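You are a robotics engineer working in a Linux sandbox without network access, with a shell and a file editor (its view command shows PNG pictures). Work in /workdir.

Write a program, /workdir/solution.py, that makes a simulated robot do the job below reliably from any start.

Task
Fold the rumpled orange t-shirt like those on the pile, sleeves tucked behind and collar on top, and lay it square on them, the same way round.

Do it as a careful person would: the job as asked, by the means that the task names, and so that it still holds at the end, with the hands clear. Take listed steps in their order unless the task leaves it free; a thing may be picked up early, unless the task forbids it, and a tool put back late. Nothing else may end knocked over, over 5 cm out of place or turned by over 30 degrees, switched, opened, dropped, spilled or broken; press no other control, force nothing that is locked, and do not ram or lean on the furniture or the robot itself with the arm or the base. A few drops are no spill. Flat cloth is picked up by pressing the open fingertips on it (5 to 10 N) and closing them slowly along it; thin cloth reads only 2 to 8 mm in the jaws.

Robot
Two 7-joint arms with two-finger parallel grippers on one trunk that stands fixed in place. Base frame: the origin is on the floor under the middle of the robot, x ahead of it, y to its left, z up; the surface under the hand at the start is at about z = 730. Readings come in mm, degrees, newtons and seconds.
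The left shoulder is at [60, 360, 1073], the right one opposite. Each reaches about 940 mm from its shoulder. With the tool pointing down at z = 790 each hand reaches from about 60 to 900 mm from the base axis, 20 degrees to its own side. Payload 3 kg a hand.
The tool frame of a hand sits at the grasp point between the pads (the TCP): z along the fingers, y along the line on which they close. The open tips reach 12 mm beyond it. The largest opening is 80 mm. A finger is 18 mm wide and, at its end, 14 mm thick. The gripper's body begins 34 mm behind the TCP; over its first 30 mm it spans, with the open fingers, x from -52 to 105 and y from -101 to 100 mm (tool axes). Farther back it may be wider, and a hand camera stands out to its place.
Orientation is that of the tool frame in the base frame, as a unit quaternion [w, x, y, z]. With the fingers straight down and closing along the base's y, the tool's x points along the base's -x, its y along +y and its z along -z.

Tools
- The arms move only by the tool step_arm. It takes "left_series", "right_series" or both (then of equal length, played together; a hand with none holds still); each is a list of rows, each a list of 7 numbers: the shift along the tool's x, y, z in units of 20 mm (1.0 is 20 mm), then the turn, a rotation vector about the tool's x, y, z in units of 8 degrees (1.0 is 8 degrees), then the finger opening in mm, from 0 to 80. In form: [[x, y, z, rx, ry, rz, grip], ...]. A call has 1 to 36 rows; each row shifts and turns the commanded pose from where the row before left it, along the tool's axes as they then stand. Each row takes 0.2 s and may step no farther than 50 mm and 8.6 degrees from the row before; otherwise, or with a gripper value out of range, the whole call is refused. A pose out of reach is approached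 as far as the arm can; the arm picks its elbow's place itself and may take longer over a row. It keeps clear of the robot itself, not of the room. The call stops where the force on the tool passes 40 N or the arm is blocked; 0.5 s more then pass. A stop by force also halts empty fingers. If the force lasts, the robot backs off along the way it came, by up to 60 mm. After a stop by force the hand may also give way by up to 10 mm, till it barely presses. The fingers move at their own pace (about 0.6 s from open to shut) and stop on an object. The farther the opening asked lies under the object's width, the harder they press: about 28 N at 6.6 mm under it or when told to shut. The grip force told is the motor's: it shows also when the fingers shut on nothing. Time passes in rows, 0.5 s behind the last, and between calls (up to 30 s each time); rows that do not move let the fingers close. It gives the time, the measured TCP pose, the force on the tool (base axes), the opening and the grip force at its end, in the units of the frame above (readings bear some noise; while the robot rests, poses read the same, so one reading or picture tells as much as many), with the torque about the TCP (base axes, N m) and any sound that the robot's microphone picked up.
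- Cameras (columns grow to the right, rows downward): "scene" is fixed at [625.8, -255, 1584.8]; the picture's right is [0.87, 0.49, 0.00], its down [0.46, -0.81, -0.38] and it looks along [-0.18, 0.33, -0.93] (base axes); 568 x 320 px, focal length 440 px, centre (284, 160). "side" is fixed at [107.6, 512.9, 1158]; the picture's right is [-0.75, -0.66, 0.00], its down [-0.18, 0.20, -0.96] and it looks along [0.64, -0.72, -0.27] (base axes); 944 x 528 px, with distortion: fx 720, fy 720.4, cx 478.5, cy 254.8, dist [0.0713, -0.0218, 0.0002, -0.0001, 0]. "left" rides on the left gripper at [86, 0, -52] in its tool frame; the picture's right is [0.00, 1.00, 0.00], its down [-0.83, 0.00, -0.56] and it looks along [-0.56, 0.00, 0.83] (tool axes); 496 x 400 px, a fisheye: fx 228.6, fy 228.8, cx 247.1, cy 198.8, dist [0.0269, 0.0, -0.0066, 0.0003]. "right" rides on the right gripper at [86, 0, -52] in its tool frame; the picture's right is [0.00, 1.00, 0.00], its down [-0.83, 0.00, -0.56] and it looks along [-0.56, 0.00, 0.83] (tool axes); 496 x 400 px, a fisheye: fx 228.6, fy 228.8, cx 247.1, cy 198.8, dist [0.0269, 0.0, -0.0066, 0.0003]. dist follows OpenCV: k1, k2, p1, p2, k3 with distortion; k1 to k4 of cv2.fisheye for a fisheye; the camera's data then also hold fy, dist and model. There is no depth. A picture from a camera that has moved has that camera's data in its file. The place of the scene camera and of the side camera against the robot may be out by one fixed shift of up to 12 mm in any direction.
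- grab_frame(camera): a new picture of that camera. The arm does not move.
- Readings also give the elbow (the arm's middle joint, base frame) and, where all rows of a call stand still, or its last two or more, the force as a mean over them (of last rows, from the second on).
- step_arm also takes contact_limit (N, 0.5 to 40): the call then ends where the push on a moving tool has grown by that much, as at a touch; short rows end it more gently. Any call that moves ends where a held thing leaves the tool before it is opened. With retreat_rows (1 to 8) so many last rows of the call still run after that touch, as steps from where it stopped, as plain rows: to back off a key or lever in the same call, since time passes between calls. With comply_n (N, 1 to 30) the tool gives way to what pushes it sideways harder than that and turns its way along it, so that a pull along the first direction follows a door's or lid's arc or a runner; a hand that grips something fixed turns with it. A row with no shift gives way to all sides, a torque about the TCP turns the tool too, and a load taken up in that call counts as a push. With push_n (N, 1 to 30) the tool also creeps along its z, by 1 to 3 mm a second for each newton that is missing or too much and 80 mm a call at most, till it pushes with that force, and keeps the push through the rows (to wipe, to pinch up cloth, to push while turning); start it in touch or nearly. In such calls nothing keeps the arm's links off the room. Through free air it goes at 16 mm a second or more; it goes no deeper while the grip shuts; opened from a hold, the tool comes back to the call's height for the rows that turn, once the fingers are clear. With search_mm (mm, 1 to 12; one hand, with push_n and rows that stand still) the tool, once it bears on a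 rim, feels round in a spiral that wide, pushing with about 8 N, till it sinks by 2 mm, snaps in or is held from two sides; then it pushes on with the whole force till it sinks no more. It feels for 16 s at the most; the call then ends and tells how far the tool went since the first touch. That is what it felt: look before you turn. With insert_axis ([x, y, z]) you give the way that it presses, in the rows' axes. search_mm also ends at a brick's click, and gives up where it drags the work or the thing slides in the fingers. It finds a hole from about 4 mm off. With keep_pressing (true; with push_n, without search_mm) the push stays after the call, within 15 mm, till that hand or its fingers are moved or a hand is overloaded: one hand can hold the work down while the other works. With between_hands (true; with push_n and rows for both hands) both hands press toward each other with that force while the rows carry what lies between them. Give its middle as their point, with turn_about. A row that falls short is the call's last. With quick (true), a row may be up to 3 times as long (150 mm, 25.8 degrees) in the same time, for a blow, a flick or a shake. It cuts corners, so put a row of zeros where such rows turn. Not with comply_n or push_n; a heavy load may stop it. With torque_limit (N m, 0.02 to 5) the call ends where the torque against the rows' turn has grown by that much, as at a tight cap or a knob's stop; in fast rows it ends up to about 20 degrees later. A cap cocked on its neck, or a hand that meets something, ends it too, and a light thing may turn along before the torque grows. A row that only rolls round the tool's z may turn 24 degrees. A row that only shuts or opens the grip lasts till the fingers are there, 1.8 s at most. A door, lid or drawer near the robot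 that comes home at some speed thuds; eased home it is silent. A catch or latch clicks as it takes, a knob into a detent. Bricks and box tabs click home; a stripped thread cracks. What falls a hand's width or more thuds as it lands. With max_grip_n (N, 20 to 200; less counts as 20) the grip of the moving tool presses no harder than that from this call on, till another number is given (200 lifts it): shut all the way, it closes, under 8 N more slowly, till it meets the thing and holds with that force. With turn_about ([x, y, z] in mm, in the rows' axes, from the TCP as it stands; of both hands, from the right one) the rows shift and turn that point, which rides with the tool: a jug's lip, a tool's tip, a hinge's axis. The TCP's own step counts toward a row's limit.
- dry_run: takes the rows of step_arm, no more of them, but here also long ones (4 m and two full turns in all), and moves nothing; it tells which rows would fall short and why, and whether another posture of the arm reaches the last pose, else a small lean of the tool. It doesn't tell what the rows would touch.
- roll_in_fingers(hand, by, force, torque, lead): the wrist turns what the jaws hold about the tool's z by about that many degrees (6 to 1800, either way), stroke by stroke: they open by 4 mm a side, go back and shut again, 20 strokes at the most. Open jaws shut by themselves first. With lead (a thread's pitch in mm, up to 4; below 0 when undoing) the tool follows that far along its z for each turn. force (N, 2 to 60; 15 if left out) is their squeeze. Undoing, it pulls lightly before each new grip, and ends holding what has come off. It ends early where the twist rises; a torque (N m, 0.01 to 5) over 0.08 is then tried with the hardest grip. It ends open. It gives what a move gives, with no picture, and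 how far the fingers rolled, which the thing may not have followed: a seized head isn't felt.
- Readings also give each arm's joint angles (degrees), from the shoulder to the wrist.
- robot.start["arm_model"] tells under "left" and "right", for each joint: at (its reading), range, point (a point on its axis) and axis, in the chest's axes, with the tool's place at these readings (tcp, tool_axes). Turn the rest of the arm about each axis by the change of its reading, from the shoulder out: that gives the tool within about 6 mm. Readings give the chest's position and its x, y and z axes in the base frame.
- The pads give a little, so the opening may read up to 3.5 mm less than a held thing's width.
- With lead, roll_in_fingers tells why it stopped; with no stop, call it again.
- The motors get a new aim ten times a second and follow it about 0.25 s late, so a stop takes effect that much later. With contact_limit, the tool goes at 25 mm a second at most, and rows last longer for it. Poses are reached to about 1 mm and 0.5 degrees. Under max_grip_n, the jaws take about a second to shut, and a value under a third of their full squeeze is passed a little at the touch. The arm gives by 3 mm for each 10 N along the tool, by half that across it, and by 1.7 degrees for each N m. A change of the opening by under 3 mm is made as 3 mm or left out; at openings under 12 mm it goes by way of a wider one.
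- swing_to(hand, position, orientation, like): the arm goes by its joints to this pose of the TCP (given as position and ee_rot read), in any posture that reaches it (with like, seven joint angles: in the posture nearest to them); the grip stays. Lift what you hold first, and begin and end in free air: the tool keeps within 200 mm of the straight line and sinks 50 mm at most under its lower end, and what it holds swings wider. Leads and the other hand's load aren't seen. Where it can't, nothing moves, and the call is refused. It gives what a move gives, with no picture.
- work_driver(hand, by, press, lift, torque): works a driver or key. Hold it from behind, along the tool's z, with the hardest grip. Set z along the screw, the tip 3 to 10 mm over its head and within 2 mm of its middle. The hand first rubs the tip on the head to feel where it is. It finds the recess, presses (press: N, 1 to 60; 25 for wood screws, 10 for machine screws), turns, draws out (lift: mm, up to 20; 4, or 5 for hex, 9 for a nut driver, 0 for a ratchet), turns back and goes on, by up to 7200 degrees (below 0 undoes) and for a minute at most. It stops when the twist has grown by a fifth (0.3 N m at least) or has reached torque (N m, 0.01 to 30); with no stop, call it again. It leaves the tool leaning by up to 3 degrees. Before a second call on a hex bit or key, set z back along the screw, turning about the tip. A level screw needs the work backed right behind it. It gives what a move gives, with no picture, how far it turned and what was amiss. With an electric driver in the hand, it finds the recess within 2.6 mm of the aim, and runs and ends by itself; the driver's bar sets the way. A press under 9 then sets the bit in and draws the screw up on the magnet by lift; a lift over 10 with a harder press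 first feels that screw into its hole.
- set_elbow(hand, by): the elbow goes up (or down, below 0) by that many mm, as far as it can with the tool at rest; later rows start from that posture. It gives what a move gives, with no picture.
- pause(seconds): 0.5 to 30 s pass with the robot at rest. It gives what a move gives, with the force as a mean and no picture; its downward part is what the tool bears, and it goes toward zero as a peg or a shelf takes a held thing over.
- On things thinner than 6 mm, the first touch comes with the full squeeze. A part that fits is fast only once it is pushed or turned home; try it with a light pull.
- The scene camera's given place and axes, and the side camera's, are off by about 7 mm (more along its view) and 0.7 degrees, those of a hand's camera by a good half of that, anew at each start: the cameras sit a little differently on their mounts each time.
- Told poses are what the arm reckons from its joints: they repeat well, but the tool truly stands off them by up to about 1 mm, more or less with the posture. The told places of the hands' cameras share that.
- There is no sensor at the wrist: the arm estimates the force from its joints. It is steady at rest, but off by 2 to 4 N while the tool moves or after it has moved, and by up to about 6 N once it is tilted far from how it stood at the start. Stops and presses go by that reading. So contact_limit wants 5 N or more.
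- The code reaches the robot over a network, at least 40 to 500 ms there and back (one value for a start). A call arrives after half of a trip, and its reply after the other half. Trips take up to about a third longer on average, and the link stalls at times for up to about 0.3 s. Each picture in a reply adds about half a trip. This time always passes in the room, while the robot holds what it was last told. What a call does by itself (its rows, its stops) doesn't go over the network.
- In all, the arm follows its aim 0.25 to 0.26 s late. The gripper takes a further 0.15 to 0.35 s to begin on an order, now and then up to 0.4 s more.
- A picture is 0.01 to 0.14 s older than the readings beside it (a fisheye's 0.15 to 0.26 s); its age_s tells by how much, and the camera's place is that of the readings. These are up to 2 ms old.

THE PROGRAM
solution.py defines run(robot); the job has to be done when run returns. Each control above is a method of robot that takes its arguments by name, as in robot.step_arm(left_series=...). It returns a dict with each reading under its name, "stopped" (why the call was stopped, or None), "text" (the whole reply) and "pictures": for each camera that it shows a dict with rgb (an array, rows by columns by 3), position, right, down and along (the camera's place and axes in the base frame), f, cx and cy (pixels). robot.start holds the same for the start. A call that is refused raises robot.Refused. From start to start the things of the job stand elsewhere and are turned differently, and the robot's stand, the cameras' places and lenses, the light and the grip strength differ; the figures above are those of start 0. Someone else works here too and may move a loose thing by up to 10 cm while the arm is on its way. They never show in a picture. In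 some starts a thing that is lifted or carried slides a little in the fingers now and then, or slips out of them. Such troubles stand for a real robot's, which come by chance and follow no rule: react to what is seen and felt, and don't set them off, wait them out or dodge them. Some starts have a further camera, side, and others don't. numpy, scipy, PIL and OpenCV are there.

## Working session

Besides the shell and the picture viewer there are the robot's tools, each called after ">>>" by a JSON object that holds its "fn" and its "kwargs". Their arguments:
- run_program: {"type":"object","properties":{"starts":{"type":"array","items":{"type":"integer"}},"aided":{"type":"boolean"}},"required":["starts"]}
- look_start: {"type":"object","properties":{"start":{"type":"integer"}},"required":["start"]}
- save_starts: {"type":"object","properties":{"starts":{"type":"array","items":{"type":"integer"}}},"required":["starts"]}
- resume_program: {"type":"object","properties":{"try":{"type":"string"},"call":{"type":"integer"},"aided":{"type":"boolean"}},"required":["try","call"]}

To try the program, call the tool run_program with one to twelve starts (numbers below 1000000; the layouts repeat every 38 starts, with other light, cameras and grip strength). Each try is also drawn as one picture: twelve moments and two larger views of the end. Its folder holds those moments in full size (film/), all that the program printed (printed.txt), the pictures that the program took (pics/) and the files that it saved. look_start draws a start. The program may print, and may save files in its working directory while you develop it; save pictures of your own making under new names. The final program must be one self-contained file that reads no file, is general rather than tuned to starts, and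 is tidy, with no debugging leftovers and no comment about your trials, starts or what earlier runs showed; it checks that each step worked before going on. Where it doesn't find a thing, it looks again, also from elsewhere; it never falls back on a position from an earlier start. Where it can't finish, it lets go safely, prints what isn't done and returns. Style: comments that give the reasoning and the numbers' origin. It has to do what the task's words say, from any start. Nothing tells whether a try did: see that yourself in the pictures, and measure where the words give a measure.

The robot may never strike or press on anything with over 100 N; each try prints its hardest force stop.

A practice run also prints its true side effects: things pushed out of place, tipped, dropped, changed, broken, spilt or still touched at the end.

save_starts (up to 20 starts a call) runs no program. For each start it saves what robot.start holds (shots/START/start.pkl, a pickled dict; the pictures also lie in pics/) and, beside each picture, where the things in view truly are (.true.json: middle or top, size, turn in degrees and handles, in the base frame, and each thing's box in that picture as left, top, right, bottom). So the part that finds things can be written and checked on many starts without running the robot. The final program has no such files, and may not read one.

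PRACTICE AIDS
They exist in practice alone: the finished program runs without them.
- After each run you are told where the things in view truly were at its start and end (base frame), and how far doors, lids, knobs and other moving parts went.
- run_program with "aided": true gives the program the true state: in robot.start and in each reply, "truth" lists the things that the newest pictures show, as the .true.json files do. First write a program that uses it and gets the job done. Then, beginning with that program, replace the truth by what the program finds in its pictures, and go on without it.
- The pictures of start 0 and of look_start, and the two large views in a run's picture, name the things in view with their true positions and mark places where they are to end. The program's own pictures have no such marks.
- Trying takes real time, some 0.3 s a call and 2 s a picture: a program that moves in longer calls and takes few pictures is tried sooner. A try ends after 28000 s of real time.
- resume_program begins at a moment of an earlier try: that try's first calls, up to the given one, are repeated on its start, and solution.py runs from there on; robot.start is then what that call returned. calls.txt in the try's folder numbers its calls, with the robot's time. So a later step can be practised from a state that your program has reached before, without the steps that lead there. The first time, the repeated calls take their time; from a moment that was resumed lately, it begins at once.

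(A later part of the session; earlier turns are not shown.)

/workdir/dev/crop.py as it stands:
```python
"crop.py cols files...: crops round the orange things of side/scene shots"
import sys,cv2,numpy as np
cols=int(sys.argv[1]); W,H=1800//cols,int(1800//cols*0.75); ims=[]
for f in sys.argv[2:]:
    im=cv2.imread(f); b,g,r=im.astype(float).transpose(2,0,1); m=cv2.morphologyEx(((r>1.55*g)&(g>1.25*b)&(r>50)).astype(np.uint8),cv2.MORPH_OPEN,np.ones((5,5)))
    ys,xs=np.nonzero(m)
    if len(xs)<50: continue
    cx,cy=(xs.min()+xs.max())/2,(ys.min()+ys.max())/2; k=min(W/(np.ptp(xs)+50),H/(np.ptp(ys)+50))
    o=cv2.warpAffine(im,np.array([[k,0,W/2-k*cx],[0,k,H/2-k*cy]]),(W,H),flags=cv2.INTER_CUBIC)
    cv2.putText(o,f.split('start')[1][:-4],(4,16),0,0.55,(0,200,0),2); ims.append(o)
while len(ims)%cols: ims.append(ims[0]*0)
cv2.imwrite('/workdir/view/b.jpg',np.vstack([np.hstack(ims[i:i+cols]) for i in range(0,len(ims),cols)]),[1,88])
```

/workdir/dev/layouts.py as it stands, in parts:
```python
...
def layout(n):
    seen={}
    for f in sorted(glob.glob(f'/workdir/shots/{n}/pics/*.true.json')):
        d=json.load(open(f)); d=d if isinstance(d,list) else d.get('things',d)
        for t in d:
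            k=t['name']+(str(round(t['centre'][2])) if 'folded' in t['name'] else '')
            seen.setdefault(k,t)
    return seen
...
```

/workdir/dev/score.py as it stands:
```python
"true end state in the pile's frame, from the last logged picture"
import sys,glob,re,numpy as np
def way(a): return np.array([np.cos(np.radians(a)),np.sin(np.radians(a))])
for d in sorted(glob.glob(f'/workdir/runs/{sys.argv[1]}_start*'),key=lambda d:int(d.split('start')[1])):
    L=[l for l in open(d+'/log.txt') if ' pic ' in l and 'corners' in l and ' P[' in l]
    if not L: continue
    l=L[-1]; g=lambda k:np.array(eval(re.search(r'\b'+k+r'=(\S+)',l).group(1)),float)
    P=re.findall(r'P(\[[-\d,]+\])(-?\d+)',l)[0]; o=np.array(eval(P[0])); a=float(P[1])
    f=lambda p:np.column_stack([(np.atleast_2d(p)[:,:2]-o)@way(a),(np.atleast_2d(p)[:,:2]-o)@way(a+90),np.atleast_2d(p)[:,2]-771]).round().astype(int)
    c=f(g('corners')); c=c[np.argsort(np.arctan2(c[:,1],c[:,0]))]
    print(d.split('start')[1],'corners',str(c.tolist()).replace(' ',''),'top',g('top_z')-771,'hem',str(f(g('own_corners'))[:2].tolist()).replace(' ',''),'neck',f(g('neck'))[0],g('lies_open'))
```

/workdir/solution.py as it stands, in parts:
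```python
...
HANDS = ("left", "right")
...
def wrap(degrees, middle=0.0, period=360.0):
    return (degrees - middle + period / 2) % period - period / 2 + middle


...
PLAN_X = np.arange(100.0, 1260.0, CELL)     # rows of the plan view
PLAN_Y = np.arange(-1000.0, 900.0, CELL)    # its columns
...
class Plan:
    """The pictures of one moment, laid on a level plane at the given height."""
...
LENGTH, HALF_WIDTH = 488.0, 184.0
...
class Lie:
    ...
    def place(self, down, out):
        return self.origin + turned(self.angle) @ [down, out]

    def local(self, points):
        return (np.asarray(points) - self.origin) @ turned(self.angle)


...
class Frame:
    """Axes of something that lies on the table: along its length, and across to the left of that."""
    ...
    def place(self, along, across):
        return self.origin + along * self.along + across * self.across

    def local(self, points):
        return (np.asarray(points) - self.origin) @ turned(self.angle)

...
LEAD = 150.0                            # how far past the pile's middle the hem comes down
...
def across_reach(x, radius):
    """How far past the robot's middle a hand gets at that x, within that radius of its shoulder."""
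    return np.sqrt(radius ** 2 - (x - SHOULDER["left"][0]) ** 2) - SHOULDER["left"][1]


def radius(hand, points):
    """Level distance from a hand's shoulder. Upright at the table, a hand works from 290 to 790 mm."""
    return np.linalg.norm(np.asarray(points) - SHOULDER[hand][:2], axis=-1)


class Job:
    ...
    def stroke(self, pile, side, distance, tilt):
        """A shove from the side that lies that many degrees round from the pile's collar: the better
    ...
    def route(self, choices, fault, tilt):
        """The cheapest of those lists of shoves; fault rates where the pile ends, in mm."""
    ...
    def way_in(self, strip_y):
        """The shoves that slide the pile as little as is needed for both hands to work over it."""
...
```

```bash
cd /workdir && grep -n "def draw_out" -A 95 dev/c_job_016.py
```

```text
197:    def draw_out(self, tip, direction, middle):
198-        """The left hand lifts the shirt by a tip and lays its lowest end out on the table."""
199-        arms, T = self.arms, TABLE
200-        self.park('right')
201-        self.pinch({'left': (tip - 20 * direction, jaws_across('left', direction))})
202-        xw, ya = max(self.near + 180, 450), max(self.pile.box(PILE_SIZE)[:, 1].max() + 70, -150)
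203-        arms.move({'left': [dict(xy=(tip + middle) / 2, z=T + 250, pitch=0), dict(x=xw, y=ya, z=T + 600, yaw=0)]}, ease=2, wait=2)
204-        for yaw, enough in ((0, 390), (-170, 385), (-40, 372), (20, 350)):
205-            arms.move({'left': [dict(y=ya + 20, z=T + 560, yaw=yaw), dict(y=ya + 190, z=T + 495), dict(y=ya + 480, z=T + 290)],
206-                       'right': [dict(), dict(), dict(x=xw, y=ya + 60, z=T + 330, yaw=90, pitch=-15)]}, ease=2)
207-            plan, shirt = self.shirt_in([arms.picture('right')])
208-            rim = outline(shirt)
209-            rim = rim[rim[:, 1] < arms.at('left')[1] - 150]
210-            tail = rim[np.argmax(np.linalg.norm(rim - arms.at('left')[:2], axis=1))]
211-            reach = np.linalg.norm(tail - arms.at('left')[:2])
212-            log('tail', tail, round(reach))
213-            dbg('tail', plan, [tail], masks=[shirt])
214-            if reach > enough:
215-                return tail, tip_direction(shirt, tail), min(reach, 408)
216-            arms.move({'right': [dict(x=450, y=-450, z=1150), dict()], 'left': [dict(y=ya + 350, z=T + 450), dict(y=ya, z=T + 600)]}, ease=2, wait=2)
217-        raise Trouble("the lowest corner keeps curling under")
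218-
219-    def open_up(self, cameras):
220-        arms, T = self.arms, TABLE
221-        plan, heap = self.shirt_in(cameras, 8)
222-        rim = outline(heap)
223-        middle = points_of(heap).mean(0)
224-        tip = rim[np.argmax((rim - middle)[:, 1] + 0.5 * np.linalg.norm(rim - middle, axis=1))]
225-        dbg('heap', plan, [tip], masks=[heap])
226-        tail, d, reach = self.draw_out(tip, tip_direction(heap, tip), middle)
227-        self.pinch({'right': (tail - 22 * d, wrap(heading(d) + 90, 0, 180))})
228-        yc, xn = self.yc, self.xn
229-        yd, half = yc + 20, (reach + 92) / 2
230-        x0 = min(xn + 380, 890, self.near + 580)
231-        arms.move({'left': [dict(z=T + 400), dict(x=x0, y=yd + half, yaw=-90)],
232-                   'right': [dict(z=T + 200, pitch=0), dict(x=x0, y=yd - half, z=T + 400, yaw=0)]}, ease=2, wait=2)
233-        arms.move({h: [dict(x=x0 - 110, z=T + 335), dict(x=xn + 10, z=T + 70)] for h in HANDS}, ease=2)
234-        arms.move({'left': [dict(y=yd + half - 15, z=T + 35)], 'right': [dict(z=T + 50)]})
235-        self.release(['left'], 50)
236-        arms.travel({'left': dict(x=max(xn + 170, 450), y=yd + 90, z=T + 400, pitch=-10, grip=80)}, T + 150)
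237-        plan, shirt = self.shirt_in([arms.picture('left')], 6)
238-        lie = Lie(shirt)
239-        side = 1 if lie.place(*SLEEVE_TIP)[0] > lie.place(SLEEVE_TIP[0], -SLEEVE_TIP[1])[0] else -1
240-        shoulder = lie.place(52, 120 * side)
241-        log('diagonal', round(lie.score), round(lie.angle), shoulder.round(), 'print', area(shirt & plan.cream))
242-        dbg('diag', plan, [shoulder], polys=[CUT @ turned(lie.angle).T + lie.origin])
243-        if lie.score < 380:
244-            raise Trouble("the collar does not show")
245-        self.pinch({'left': (shoulder, wrap(lie.angle, -90, 180))})
246-        self.hang_and_lay(reach, 52, right=dict(pitch=30), rise=25)
247-
248-    def hang_and_lay(self, span, top, right={}, rise=0.0, tilt=0.0):
249-        arms, T, xn = self.arms, TABLE, self.xn
250-        drop = 395.0
251-        y = {'left': self.yc + LENGTH / 2 - top, 'right': self.yc + LENGTH / 2 - top - span}
252-        x0 = {h: min(xn + 465, self.near + 575, 60 + np.sqrt(890 ** 2 - (y[h] - SHOULDER[h][1]) ** 2)) for h in HANDS}
253-        dz = {'left': 0.0, 'right': rise}
254-        more = {'left': {}, 'right': right}
255-        arms.move({h: [dict(z=T + 130), dict(x=x0[h] - 130, y=y[h], z=T + drop + 20 + dz[h], **{**dict(yaw=-90 * OUT[h], pitch=0), **more[h]}), dict(x=x0[h])] for h in HANDS}, ease=2, wait=3)
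256-        arms.move({h: [dict(x=x0[h] - 10, z=T + drop + dz[h]), dict(x=xn + 45, z=T + 50 + dz[h] / 2, pitch=more[h].get('pitch', 0) / 2),
257-                       dict(x=xn + 8 - dz[h] / 2, z=T + 28, roll=np.clip((radius(h, [xn, y[h]]) - 310) / 5, 0, tilt) * OUT[h], pitch=0)] for h in HANDS}, ease=2)
258-        self.release(HANDS)
259-
260-    def long_line(self, lie, out_top, out_hem):
261-        """The ends of a line down the shirt's far side, that far from its middle line at the shoulder
262-        and at the hem. They are measured off the collar's tip and the hem's corner, as pleats may lie between."""
263-        side = 1 if lie.place(0, 100)[0] > lie.place(0, -100)[0] else -1
264-        along, out = way(lie.angle), way(lie.angle + 90 * side)
265-        rim = outline(lie.mask)
266-        down, aside = (lie.local(rim) * [1, side]).T
267-        tip = np.argmin(np.where((aside > 15) & (aside < 105), down, np.inf))
268-        wanted = np.hypot(np.interp(out_top, HALF_CUT[2:6, 1], HALF_CUT[2:6, 0]) - NECK[0], out_top - NECK[1])
269-        top = rim[np.argmin(np.where(aside > aside[tip], abs(np.linalg.norm(rim - rim[tip], axis=1) - wanted), np.inf))]
270-        corner = rim[np.argmax(rim @ unit(along + 0.8 * out))]
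271-        hem = edge_point(lie.mask, corner - (HALF_WIDTH - 3 - out_hem) * out - 100 * along, along)
272-        log('line tip', lie.local(rim[tip]).round(), 'top', lie.local(top).round(), 'corner', lie.local(corner).round(), 'hem', lie.local(hem).round())
273-        return top + 16 * along, hem - 16 * along
274-
275-    def turn_over(self, lie):
276-        top, hem = self.long_line(lie, WIDTH / 2 + 21, WIDTH / 2 + 21)
277-
278-        def act():
279-            self.pinch({h: (p, wrap(lie.angle, -90 * OUT[h], 180)) for h, p in zip(HANDS, (top, hem))}, opening=36)
280-            self.hang_and_lay(np.linalg.norm(hem - top) + 4, lie.local(top)[0] - 16, tilt=20.0)
281-
282-        self.arms.perform(act)
283-
284-    def fold_sides(self, lie):
285-        """Hang the shirt by the line of its far fold and lay it down in a zigzag: the near side face down,
286-        then the middle back over it, face up, with the far side trailing under."""
287-        arms, T = self.arms, TABLE
288-        top, hem = self.long_line(lie, WIDTH / 2 + 4, WIDTH / 2 - 1)
289-        y = {'left': self.yc + LENGTH / 2 - lie.local(top)[0]}
290-        y['right'] = y['left'] - np.linalg.norm(hem - top) - 4
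291-        xs = self.xn + 10
292-        turn, bulge, lean = (212, 190)[V(2)], (0, 15)[V(2, 2)], (0, 15, 30)[V(3, 4)]
```

```bash
cd /workdir && python3 dev/sheet.py 016 all 'diag' 4 360 0.6 2>&1 | tail -3; ls runs/016_start*/ -d; ls runs/018_start1
```

```text
runs/016_start0/
runs/016_start1/
runs/016_start10/
runs/016_start11/
runs/016_start13/
runs/016_start16/
runs/016_start2/
runs/016_start26/
runs/016_start28/
runs/016_start3/
runs/016_start6/
runs/016_start7/
calls.txt
d01_heap.pkl
d01_heap.png
d02_rope.pkl
d02_rope.png
d03_diag.pkl
d03_diag.png
d04_lie.pkl
d04_lie.png
d05_lie.pkl
d05_lie.png
d06_lie.pkl
d06_lie.png
d07_strip.pkl
d07_strip.png
d08_lie.pkl
d08_lie.png
d09_lie.pkl
d09_lie.png
d10_strip.pkl
d10_strip.png
d11_lie.pkl
d11_lie.png
d12_lie.pkl
d12_lie.png
d13_strip.pkl
d13_strip.png
d14_lie.pkl
d14_lie.png
d15_lie.pkl
d15_lie.png
d16_strip.pkl
d16_strip.png
d17_heap.pkl
d17_heap.png
d18_rope.pkl
d18_rope.png
d19_rope.pkl
d19_rope.png
d20_rope.pkl
d20_rope.png
d21_rope.pkl
d21_rope.png
d22_diag.pkl
d22_diag.png
d23_lie.pkl
d23_lie.png
d24_lie.pkl
d24_lie.png
d25_strip.pkl
d25_strip.png
d26_strip.pkl
d26_strip.png
d28_end.pkl
d28_end.png
d30_end.pkl
d30_end.png
film
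film.png
log.txt
pics
printed.txt
s27_carry_scene.jpg
s27_carry_side.jpg
s29_end_scene.jpg
s29_end_side.jpg
s31_end_scene.jpg
s31_end_side.jpg
solution.py
```

View /workdir/view/a.jpg

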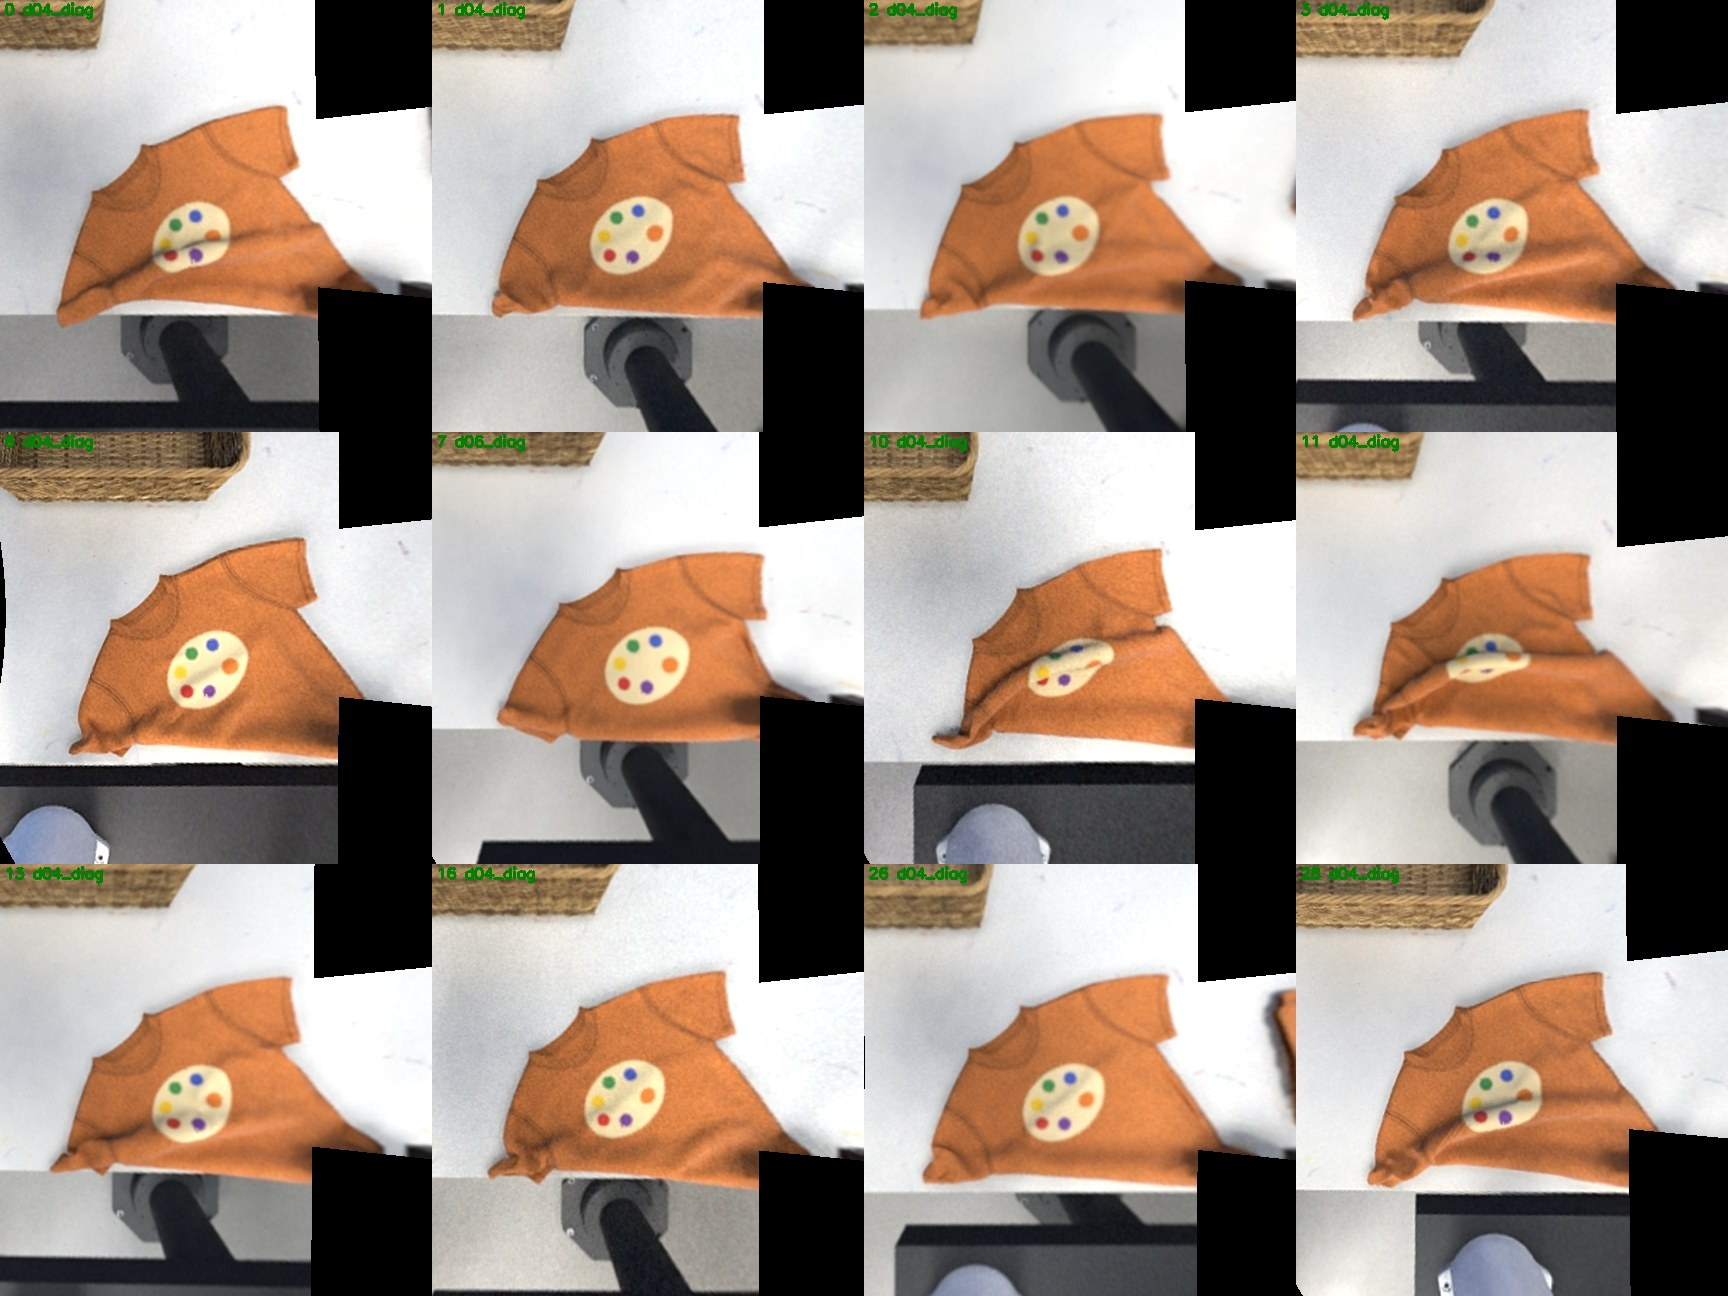

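```bash
cd /workdir && python3 dev/sheet.py 018 all 'd03_diag|d04_lie' 6 330 0.45 2>&1 | tail -3
```

```text
(no output)
```

View /workdir/view/a.jpg

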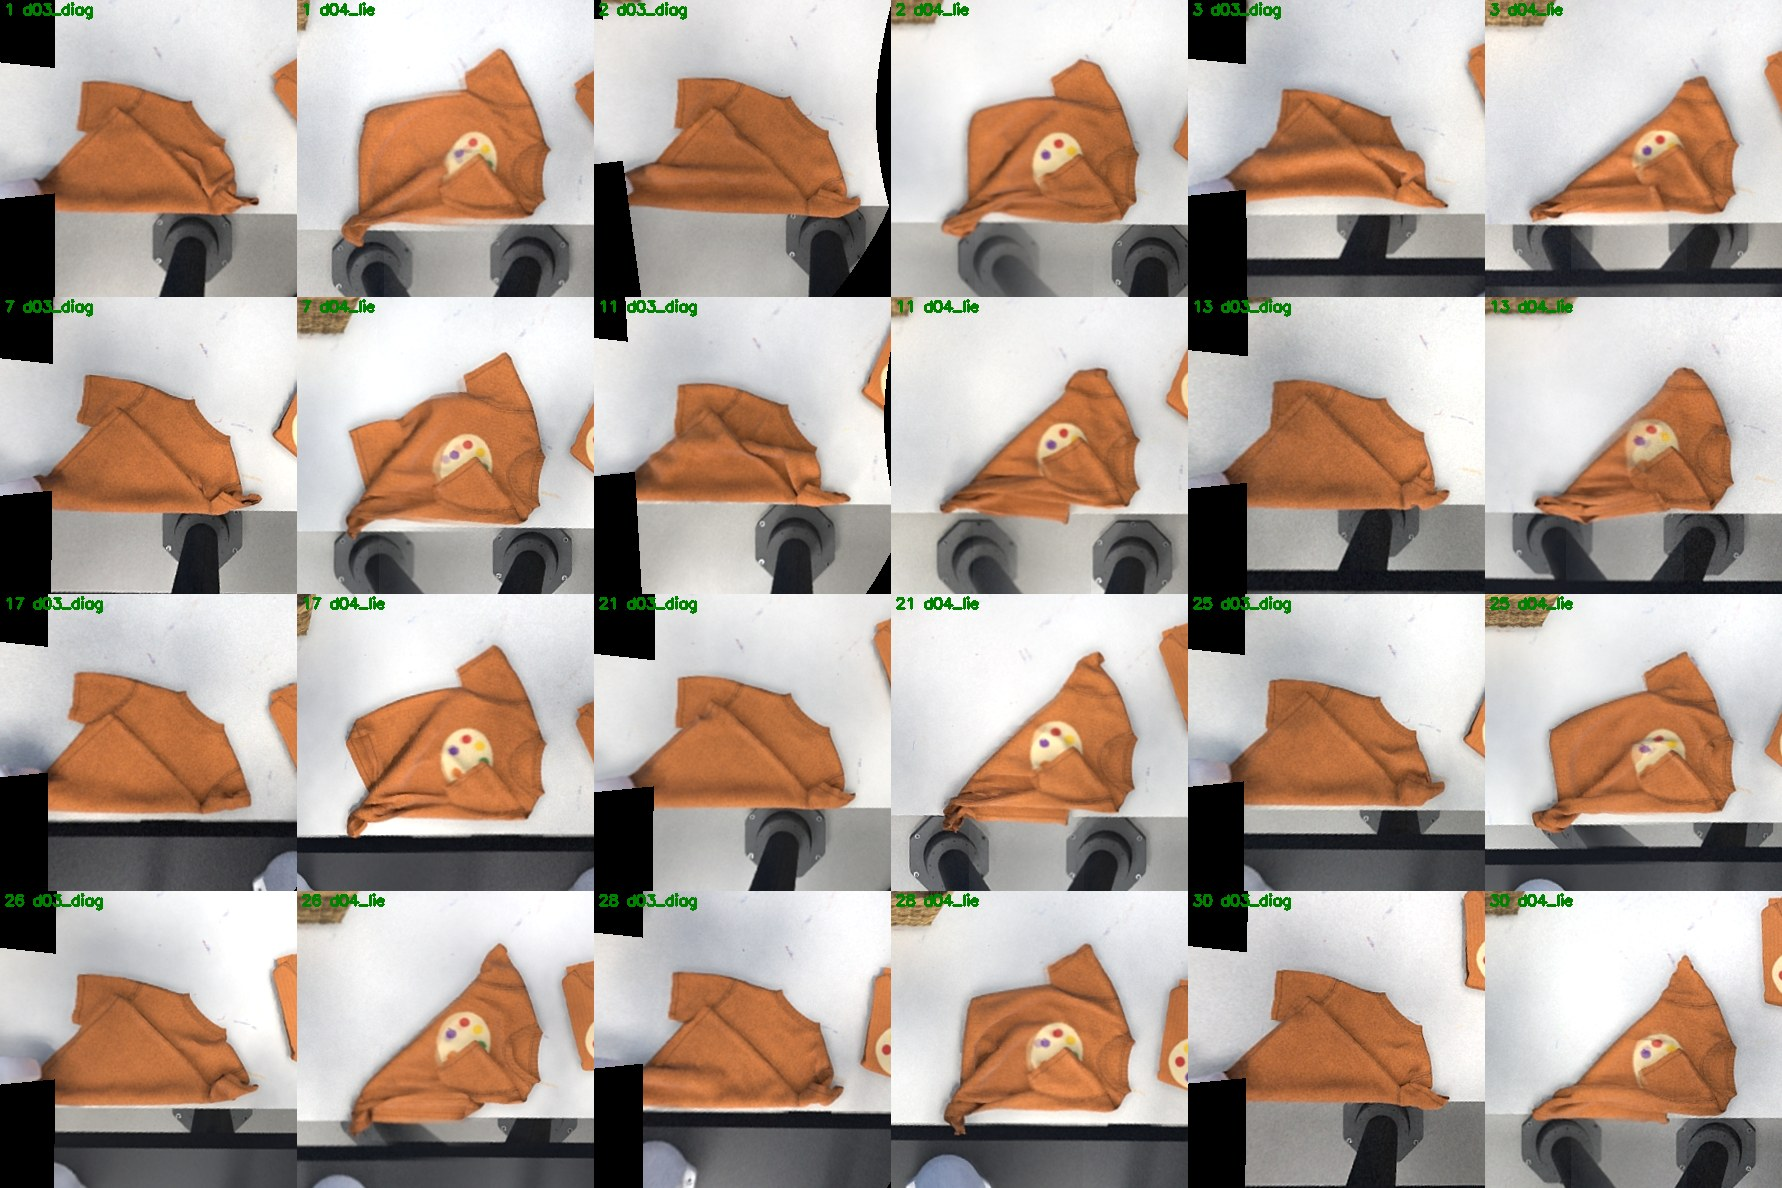

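```bash
cd /workdir && for s in 7 28; do echo == $s; grep -n -B7 -A2 '^shove trouble' runs/018_start$s/log.txt | cut -c1-230; done; python3 dev/score.py 018; python3 dev/score.py 017; cat dev/layouts.py | head -40
```

```text
== 7
137-#115 [1210s t=247.8] step 17  | r [388,-186,930] F[0,-1,0] w79.6 q[-7,-25,45,166,-3,24,70] 
138-#116 [1212s t=249.6] swin 0 {'hand': 'right'} | r [387,-186,930] F[0,-2,0] w79.6 q[22,-19,9,165,-33,28,90] 
139-#117 dry every row is in reach
140-PERFORM shove 35 {(0.0,): inf}
141-#118 [1216s t=253.7] step 6  | r [387,-186,805] F[-1,-1,-2] w79.6 q[-58,-46,117,156,84,20,14] 
142-#119 [1218s t=255.5] step 6  | r [388,-186,747] F[0,-4,0] w79.6 q[-68,-54,129,149,100,20,3] 
143-#120 [1247s t=258.3] step 13  | r [478,-241,748] F[1,-1,-1] w79.6 q[-82,-62,124,141,100,27,-8] stopped in row 12 (right hand): the force on the tool passed its limit at 40 N (the readings are from after the stop); the commande
144:shove trouble a move fell short: stopped in row 12 (right hand): the force on the tool passed its limit at 40 N (the readings are from after the stop); the commanded pose is now the measured one
145-#121 [1250s t=259.9] step 5  | r [466,-232,930] F[-1,-2,-1] w79.6 q[-54,-54,87,153,64,40,12] 
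146-#122 [1253s t=264.2] step 18  | r [622,-347,1071] F[1,-2,-2] w79.6 q[-96,-22,97,115,1,63,-90] 
== 28
123-shove -90 120 right 0 [ 366. -350.  747.]
124-#105 [1271s t=225.7] step 5  | r [366,-350,932] F[-1,2,1] w80.0 q[20,-31,-23,170,-18,40,-63] 
125-#106 dry every row is in reach
126-PERFORM shove 35 {(0.0,): inf}
127-#107 [1273s t=227.6] step 6  | r [366,-350,805] F[-1,1,0] w80.0 q[32,3,-27,171,10,8,-82] 
128-#108 [1274s t=229.4] step 6  | r [367,-349,746] F[0,3,0] w80.0 q[0,21,13,164,48,-6,-113] 
129-#109 [1277s t=231.6] step 14  | r [380,-285,747] F[1,0,-1] w80.0 q[20,21,4,160,48,-2,-102] stopped in row 8 (right hand): the force on the tool passed its limit at 40 N (the readings are from after the stop); the commanded pos
130:shove trouble a move fell short: stopped in row 8 (right hand): the force on the tool passed its limit at 40 N (the readings are from after the stop); the commanded pose is now the measured one
131-#110 [1279s t=233.5] step 5  | r [377,-300,930] F[0,1,-2] w80.0 q[36,-29,-31,168,-23,39,-51] 
132-#111 [1281s t=236.1] step 6  | r [424,-116,1070] F[0,1,0] w80.0 q[50,-11,-10,130,-17,75,-42] 
1 corners [[-116,-98,14],[105,-111,44],[105,113,0],[-109,87,19]] top 48.0 hem [[122,76,4],[115,-96,10]] neck [114 -29   6] 0.29
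2 corners [[-202,578,-37],[-96,260,-40],[-477,493,-36],[-280,101,-25]] top -5.0 hem [[-346,560,-39],[-304,526,-24]] neck [-187  147  -39] 0.61
7 corners [[-112,-97,8],[119,-112,-5],[109,116,18],[-102,94,7]] top 41.0 hem [[118,93,-8],[119,-112,-5]] neck [114 -54   9] 0.3
17 corners [[206,201,-32],[231,654,-30],[83,682,-30],[-68,264,-35]] top 1.0 hem [[113,611,-34],[135,620,-39]] neck [ 40 216 -39] 0.61
21 corners [[-114,-90,22],[88,-116,9],[98,126,-10],[-113,97,5]] top 39.0 hem [[117,100,-3],[111,-74,11]] neck [110 -13   5] 0.3
25 corners [[-34,356,-38],[-199,589,-39],[-472,501,-39],[-254,112,-28]] top -6.0 hem [[-276,589,-39],[-342,532,-18]] neck [-163  148  -39] 0.69
26 corners [[157,548,-39],[7,179,-36],[-100,711,-30],[-148,225,-28]] top 6.0 hem [[157,548,-39],[-100,711,-30]] neck [-40 267 -39] 0.49
28 corners [[-104,-103,12],[84,-168,-11],[112,104,10],[-112,91,14]] top 34.0 hem [[113,96,2],[93,-107,-24]] neck [121  -2   4] 0.33
0 corners [[-112,-101,12],[110,-100,31],[116,114,-15],[-112,98,15]] top 40.0 hem [[116,114,-15],[88,-67,10]] neck [118   1   1] 0.31
6 corners [[-118,-97,15],[117,-120,-27],[99,108,12],[-112,98,21]] top 36.0 hem [[96,63,5],[121,-114,-19]] neck [111 -28   8] 0.31
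10 corners [[-109,-92,12],[137,-109,-24],[131,117,-12],[-106,79,21]] top 36.0 hem [[141,77,-19],[141,-100,-21]] neck [ 84 -22   7] 0.3
16 corners [[-110,-101,18],[101,-113,7],[102,105,12],[-106,94,22]] top 52.0 hem [[85,-2,8],[80,-69,4]] neck [141 -12  14] 0.3
26 corners [[248,278,-38],[96,149,-11],[158,425,-33],[-1,282,-36]] top 39.0 hem [[68,272,-35],[107,310,-39]] neck [177 304 -39] 0.2
28 corners [[16,202,-32],[-75,643,-28],[-254,623,-39],[-177,156,-26]] top -15.0 hem [[-133,629,-39],[-176,620,-39]] neck [-104  162  -39] 0.53
import json,glob,numpy as np,pickle
def layout(n):
    seen={}
    for f in sorted(glob.glob(f'/workdir/shots/{n}/pics/*.true.json')):
        d=json.load(open(f)); d=d if isinstance(d,list) else d.get('things',d)
        for t in d:
            k=t['name']+(str(round(t['centre'][2])) if 'folded' in t['name'] else '')
            seen.setdefault(k,t)
    return seen
if __name__=='__main__':
    s=layout(0)
    for k,t in s.items(): print(k,{a:b for a,b in t.items() if a!='box'})
    import sys
    exec(open('/workdir/src/a_motion.py').read()+open('/workdir/src/b_vision.py').read())
    for n in range(38):
        s=layout(n); p=[t for k,t in s.items() if 'folded' in k]; p.sort(key=lambda t:-t['centre'][2])
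        st=pickle.load(open(f'/workdir/shots/{n}/start.pkl','rb'))
        plan=Plan([st['pictures'][h] for h in HANDS],730.)
        blue=(plan.yellow<-0.25)[:,(PLAN_Y>-500)&(PLAN_Y<300)].mean(1)>0.3
        far=PLAN_X[np.argmax(blue&(PLAN_X>700))]
        t=p[0] if p else None
        if t:
            c=np.array(t['centre'][:2]); a=way(t['yaw']+90); b=way(t['yaw']+180)
            cs=np.array([c+i*122*a+j*107*b for i in(-1,1) for j in(-1,1)])
            print(n,'near',int(far-700),'pile',c.astype(int),'dir',int(t['yaw']+90),'ymax',int(cs[:,1].max()),'xmin',int(cs[:,0].min()),'xmax',int(cs[:,0].max()),'Rfar',int(np.linalg.norm(c+122*a-[60,-360])),'Rnear',int(np.linalg.norm(c-122*a-[60,-360])),'Lnearleft',int(np.linalg.norm(c-122*a+85*b-[60,360])),'heap',np.array(s['orange t-shirt']['centre'][:2]).astype(int))
```

```bash
cd /workdir && cat dev/t10.py; cat dev/fake3.py; tail -5 runs/018_start21/calls.txt; cat runs/018_start21/printed.txt; ls runs/018_start21/pics | head -50
```

```text
import sys,glob,pickle,re,numpy as np
exec(open('/workdir/src/a_motion.py').read()+open('/workdir/src/b_vision.py').read()+open('/workdir/src/b2_shape.py').read())
for f in sorted(sum([glob.glob(f'/workdir/runs/{r}_start*/d*_{k}.pkl') for r in sys.argv[1:] for k in ('laid','turned')],[])):
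    cams=pickle.load(open(f,'rb')); plan=Plan(cams,734.)
    m=max(plan.garments(),key=lambda m:points_of(m)[:,1].mean()+area(m)/1000); m=opened(m,5)
    inner=~grown(~m,10)
    lie=Lie(m)
    side=1 if lie.place(0,100)[0]>lie.place(0,-100)[0] else -1
    rim=outline(m); along,out=way(lie.angle),way(lie.angle+90*side)
    corner=rim[np.argmax(rim@unit(along+0.8*out))]; c2=rim[np.argmax(rim@unit(along-0.8*out))]
    P=points_of(m); q=np.sum(np.linalg.norm(P-corner,axis=1)<100)*4/(np.pi*1e4)*360
    print(f[14:-4],'score',round(lie.score),'cream',area(m&plan.cream),'notorange',area(opened(inner&~plan.orange,3)),'area',area(m),'corner dist',round(np.linalg.norm(corner-lie.place(2,57*side))),'angle',round(q),'hem',round(np.linalg.norm(corner-c2)))
"offline smoke test: an ideal robot, shown the pictures of an earlier try"
import sys,pickle,runpy,numpy as np,os,glob
from scipy.spatial.transform import Rotation as R
d='/workdir/runs/017_start0/'; os.makedirs('/tmp/f',exist_ok=True); os.chdir('/tmp/f'); open('log.txt','w')
L=lambda k:pickle.load(open(glob.glob(d+k+'*.pkl')[0],'rb'))
pics=L('d01')+L('d03')+L('d04')+L('d05')+L('d06')+L('d07')+L('d08')+L('d09')
class Robot:
    class Refused(Exception): pass
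    def __init__(s): s.start=pickle.load(open(f'/workdir/shots/0/start.pkl','rb')); s.s=dict(s.start,stopped=None,text='',t=0)
    def step_arm(s,**k):
        for h in('left','right'):
            if h+'_series' not in k: continue
            w,x,y,z=s.s[h+'_ee_rot']; r=R.from_quat([x,y,z,w]); p=np.array(s.s[h+'_position']); assert len(k[h+'_series'])<=36
            for row in k[h+'_series']: p=p+r.apply(np.array(row[:3])*20); r=r*R.from_rotvec(np.array(row[3:6])*8,degrees=True)
            x,y,z,w=r.as_quat(); s.s.update({h+'_position':p,h+'_ee_rot':[w,x,y,z],h+'_grip_width':row[6] or 4})
        return dict(s.s)
    def swing_to(s,hand,position,orientation,like): s.s.update({hand+'_position':position,hand+'_ee_rot':orientation}); return dict(s.s)
    def dry_run(s,**k): assert all(len(v)<=36 for v in k.values()); return dict(text='')
    def grab_frame(s,camera): return dict(pictures={camera:(pics.pop(0) if pics else L('d12')[0]) if camera in('left','right') else s.start['pictures'][camera]})
g=runpy.run_path('/workdir/solution.py'); G=g['run'].__globals__; G.update(g); J=G['Job']; F=G['Frame']
G['_ORDER'][:]=[1,0]; G['WIDTH']=lambda:192.
J.locate_pile=lambda s,spot:setattr(s,'pile',F(spot,s.pile.angle))
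J.stack_outline=lambda s,spot:F(spot,s.pile.angle)
g['run'](Robot())
print(*[l[:200] for l in open('log.txt') if not l.startswith('#')],sep='')
192 469.5 s step_arm
193 470.7 s step_arm
194 471.0 s grab_frame
195 471.6 s grab_frame
196 472.2 s grab_frame
Setback: the shirt does not lie open
The shirt lies folded on the pile.
000_left.json
000_left.png
000_right.json
000_right.png
000_scene.json
000_scene.png
000_side.json
000_side.png
002_left.json
002_left.png
003_right.json
003_right.png
006_left.json
006_left.png
007_right.json
007_right.png
022_left.json
022_left.png
023_right.json
023_right.png
038_right.json
038_right.png
049_left.json
049_left.png
050_right.json
050_right.png
061_left.json
061_left.png
062_right.json
062_right.png
065_left.json
065_left.png
066_right.json
066_right.png
079_left.json
079_left.png
080_right.json
080_right.png
093_left.json
093_left.png
094_right.json
094_right.png
108_left.json
108_left.png
109_right.json
109_right.png
124_right.json
124_right.png
135_left.json
135_left.png
```

```bash
cd /workdir && cat > dev/routes.py <<'E'
import sys,pickle,runpy,os,numpy as np
sys.path.insert(0,'/workdir/dev')
from layouts import layout
os.makedirs('/tmp/f',exist_ok=True); os.chdir('/tmp/f')
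g=runpy.run_path('/workdir/solution.py'); G=g['run'].__globals__; G.update(g); globals().update({k:v for k,v in g.items() if not k.startswith('__')})
class R: 
    def __init__(s,n): s.start=pickle.load(open(f'/workdir/shots/{n}/start.pkl','rb'))
cache='/workdir/dev/layouts.pkl'
if not os.path.exists(cache):
    out={}
    for n in range(38):
        s=layout(n); p=sorted([t for k,t in s.items() if 'folded' in k],key=lambda t:-t['centre'][2]); st=R(n).start
        plan=Plan([st['pictures'][h] for h in HANDS],730.)
        blue=(plan.yellow<-0.25)[:,(PLAN_Y>-500)&(PLAN_Y<300)].mean(1)>0.3
        far=PLAN_X[np.argmax(blue&(PLAN_X>700))]
        if p: out[n]=(far-700,p[0]['centre'][:2],p[0]['yaw']+90)
    pickle.dump(out,open(cache,'wb'))
for n,(near,c,a) in pickle.load(open(cache,'rb')).items():
    j=Job(R(n)); j.near=near; j.pile=home=Frame(c,wrap(a))
    xs=near+np.clip(340-near,40,112)
    legs=j.way_in(min(across_reach(xs+20,800),300)-LENGTH/2); txt=''
    for leg in legs:
        hand,lack,(f,l),j.pile=j.stroke(j.pile,*leg,0.0); txt+=f' {leg}{hand[0]} lack{lack:.0f} r{radius(hand,f[:2]):.0f}-{radius(hand,l[:2]):.0f}'
    p=j.pile; txt+=f' -> {p.origin.round()} Llead {radius("left",p.place(LEAD,85)):.0f} Rnear {radius("right",p.place(-105,-85)):.0f} |'
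    for _ in range(3):
        along,across=j.pile.local(home.origin)
        a_,b=(180 if along>0 else 0,abs(along)),(90 if across<0 else -90,abs(across))
        legs=j.route([[],[a_],[b],[a_,b],[b,a_]],lambda p:max(np.linalg.norm(p.origin-home.origin)-18,0),20.)
        if not legs: break
        hand,lack,(f,l),j.pile=j.stroke(j.pile,*legs[0],20.0); txt+=f' ({legs[0][0]},{legs[0][1]:.0f}){hand[0]} lack{lack:.0f} r{radius(hand,f[:2]):.0f}'
    print(n,'near',int(near),np.round(c).astype(int),round(wrap(a)),txt)
E
python3 dev/routes.py
```

```text
0 near 340 [ 686 -355] 1  (-41, 120)r lack0 r752-634 -> [ 594. -278.] Llead 877 Rnear 431 | (90,79)r lack0 r578 (180,91)r lack0 r375
1 near 432 [ 703 -377] 31  (-90, 200)r lack0 r729-602 -> [ 600. -206.] Llead 750 Rnear 495 | (90,200)r lack0 r542
2 near 456 [ 668 -204] -28  (0, 80)r lack0 r750-666 -> [ 597. -166.] Llead 881 Rnear 438 | (180,80)r lack0 r479
3 near 280 [ 583 -421] 18  (-90, 120)r lack0 r599-525 -> [ 546. -307.] Llead 809 Rnear 417 | (90,120)r lack0 r481
4 near 324 [ 672 -410] -18  (-41, 200)r lack0 r716-577 -> [ 569. -239.] Llead 882 Rnear 390 | (90,131)r lack0 r612 (180,151)r lack0 r320
5 near 380 [ 625 -501] 5  (-90, 200)r lack0 r642-561 -> [ 608. -302.] Llead 891 Rnear 452 | (90,200)r lack0 r572
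6 near 186 [ 484 -540] 10  (-90, 200)r lack0 r550-421 -> [ 449. -343.] Llead 790 Rnear 312 | (90,200)r lack0 r398
7 near 386 [ 614 -321] -31  (0, 120)r lack0 r689-564 -> [ 511. -259.] Llead 882 Rnear 328 | (180,120)r lack0 r363
8 near 296 [ 668 -239] -2  (-41, 40)r lack0 r722-677 -> [ 639. -212.] Llead 882 Rnear 476 | (90,26)r lack0 r653 (180,30)r lack0 r437
9 near 342 [ 682 -355] -5  (-41, 140)r lack0 r738-616 -> [ 585. -254.] Llead 871 Rnear 414 | (90,92)r lack0 r593 (180,106)r lack0 r358
10 near 190 [ 381 -311] -3  (-90, 120)r lack0 r327-326 (180, 80)l lack1 r569-614 -> [ 467. -195.] Llead 738 Rnear 310 | (0,80)r lack0 r588 (90,120)r lack0 r459
11 near 488 [ 801 -301] -28  (-41, 120)r lack12 r802-747 (0, 140)r lack61 r841-712 -> [ 634. -123.] Llead 887 Rnear 490 | (90,79)l lack1 r734 (180,231)r lack0 r464
13 near 360 [ 650 -586] 16  (-90, 260)r lack0 r725-557 -> [ 578. -336.] Llead 858 Rnear 449 | (90,260)r lack0 r505
14 near 240 [ 490 -420] -8  (-90, 60)r lack0 r456-438 -> [ 498. -361.] Llead 889 Rnear 330 | (90,60)r lack0 r480
15 near 336 [ 576 -468] 14  (-90, 120)r lack0 r602-525 -> [ 547. -352.] Llead 852 Rnear 418 | (90,120)r lack0 r476
16 near 384 [ 568 -424] 1  (-90, 100)r lack0 r550-515 -> [ 566. -324.] Llead 886 Rnear 406 | (90,100)r lack0 r535
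17 near 190 [ 405 -424] 21  (-90, 280)r lack0 r441-300 (180, 120)l lack20 r587-576 -> [ 417. -120.] Llead 581 Rnear 314 | (0,120)r lack0 r587 (90,280)r lack0 r385
18 near 240 [ 482 -465] -22  (-90, 260)r lack0 r438-477 -> [ 579. -224.] Llead 890 Rnear 402 | (90,260)r lack0 r634
19 near 404 [ 733 -364] 12  (-90, 180)r lack0 r717-662 -> [ 696. -188.] Llead 879 Rnear 555 | (90,180)r lack0 r682
20 near 386 [ 638 -348] -3  (-41, 80)r lack0 r697-615 -> [ 580. -292.] Llead 887 Rnear 411 | (90,52)r lack0 r569 (180,60)r lack0 r359
21 near 450 [ 760 -403] 16  (-90, 200)r lack0 r760-678 -> [ 705. -211.] Llead 887 Rnear 569 | (90,200)r lack0 r670
22 near 390 [ 746 -331] -27  (-41, 120)r lack0 r753-690 (0, 120)r lack0 r783-665 -> [ 594. -165.] Llead 876 Rnear 435 | (90,79)r lack0 r682 (180,211)r lack0 r407
23 near 284 [ 588 -497] -19  (-90, 100)r lack0 r553-544 (-41, 160)r lack0 r663-546 -> [ 541. -264.] Llead 879 Rnear 357 | (180,121)r lack0 r361 (90,205)r lack0 r671
24 near 290 [ 668 -465] -16  (-41, 220)r lack0 r732-560 -> [ 548. -280.] Llead 889 Rnear 365 | (180,166)r lack0 r356 (90,144)r lack0 r709
25 near 246 [ 459 -276] -28  (-90, 60)r lack0 r335-374 -> [ 487. -223.] Llead 833 Rnear 315 | (90,60)r lack0 r562
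26 near 240 [ 479 -245] 10  -> [ 479. -245.] Llead 742 Rnear 331 |
27 near 294 [ 626 -390] -18  (-41, 160)r lack0 r667-551 -> [ 544. -253.] Llead 872 Rnear 362 | (180,121)r lack0 r366 (90,105)r lack0 r676
28 near 190 [ 391 -209] -12  (180, 100)l lack4 r565-638 -> [ 489. -230.] Llead 801 Rnear 316 | (0,100)r lack0 r593
29 near 238 [ 580 -500] -11  (-90, 160)r lack0 r566-537 (-41, 80)r lack0 r655-582 -> [ 561. -280.] Llead 886 Rnear 382 | (90,212)r lack0 r574 (180,60)r lack0 r319
30 near 388 [ 763 -345] -2  (-41, 180)r lack33 r822-669 -> [ 631. -222.] Llead 882 Rnear 467 | (90,118)r lack0 r642 (180,136)r lack0 r408
31 near 342 [ 631 -445] -7  (-90, 60)r lack0 r598-581 (-41, 120)r lack0 r697-587 -> [ 558. -296.] Llead 883 Rnear 384 | (90,139)r lack0 r556 (180,91)r lack0 r327
32 near 390 [ 718 -432] -27  (-41, 100)r lack0 r748-677 (0, 180)r lack0 r761-578 -> [ 520. -258.] Llead 879 Rnear 336 | (90,66)r lack0 r575 (180,255)r lack0 r310
33 near 406 [ 749 -349] -29  (-41, 120)r lack0 r755-693 (0, 140)r lack0 r786-653 -> [ 586. -168.] Llead 874 Rnear 427 | (90,79)r lack0 r676 (180,231)r lack0 r401
34 near 400 [ 592 -444] 19  (-90, 140)r lack0 r617-528 -> [ 546. -312.] Llead 809 Rnear 420 | (90,140)r lack0 r477
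35 near 336 [ 680 -269] -20  (-41, 120)r lack0 r697-631 -> [ 622. -164.] Llead 884 Rnear 460 | (90,79)r lack0 r696 (180,91)r lack0 r423
36 near 382 [ 692 -453] 24  (-90, 200)r lack0 r724-598 -> [ 611. -270.] Llead 817 Rnear 490 | (90,200)r lack0 r540
37 near 346 [ 647 -403] 8  (-41, 100)r lack0 r729-616 -> [ 563. -349.] Llead 880 Rnear 420 | (90,66)r lack0 r507 (180,75)r lack0 r362
```

```bash
cd /workdir && ls runs/01[78]_start*/s*_carry_* runs/01[78]_start*/s*_end_side* | tr '\n' ' '; python3 dev/crop.py 4 $(ls runs/018_start{1,7,21,28}/s*_carry_side.jpg runs/017_start{0,6,10,16}/s*_carry_side.jpg 2>/dev/null) $(for d in runs/018_start{1,7,21,28} runs/017_start{0,6,10,16}; do ls $d/s*_end_side.jpg 2>/dev/null | tail -1; done)
```

```text
runs/017_start0/s10_carry_scene.jpg runs/017_start0/s10_carry_side.jpg runs/017_start0/s13_end_side.jpg runs/017_start10/s08_carry_scene.jpg runs/017_start10/s08_carry_side.jpg runs/017_start10/s11_end_side.jpg runs/017_start16/s10_carry_scene.jpg runs/017_start16/s10_carry_side.jpg runs/017_start16/s13_end_side.jpg runs/017_start6/s08_carry_scene.jpg runs/017_start6/s08_carry_side.jpg runs/017_start6/s11_end_side.jpg runs/018_start1/s27_carry_scene.jpg runs/018_start1/s27_carry_side.jpg runs/018_start1/s29_end_side.jpg runs/018_start1/s31_end_side.jpg runs/018_start21/s15_carry_scene.jpg runs/018_start21/s15_carry_side.jpg runs/018_start21/s17_end_side.jpg runs/018_start21/s19_end_side.jpg runs/018_start28/s11_carry_scene.jpg runs/018_start28/s11_carry_side.jpg runs/018_start28/s13_end_side.jpg runs/018_start28/s15_end_side.jpg runs/018_start7/s09_carry_scene.jpg runs/018_start7/s09_carry_side.jpg runs/018_start7/s11_end_side.jpg runs/018_start7/s13_end_side.jpg 
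```

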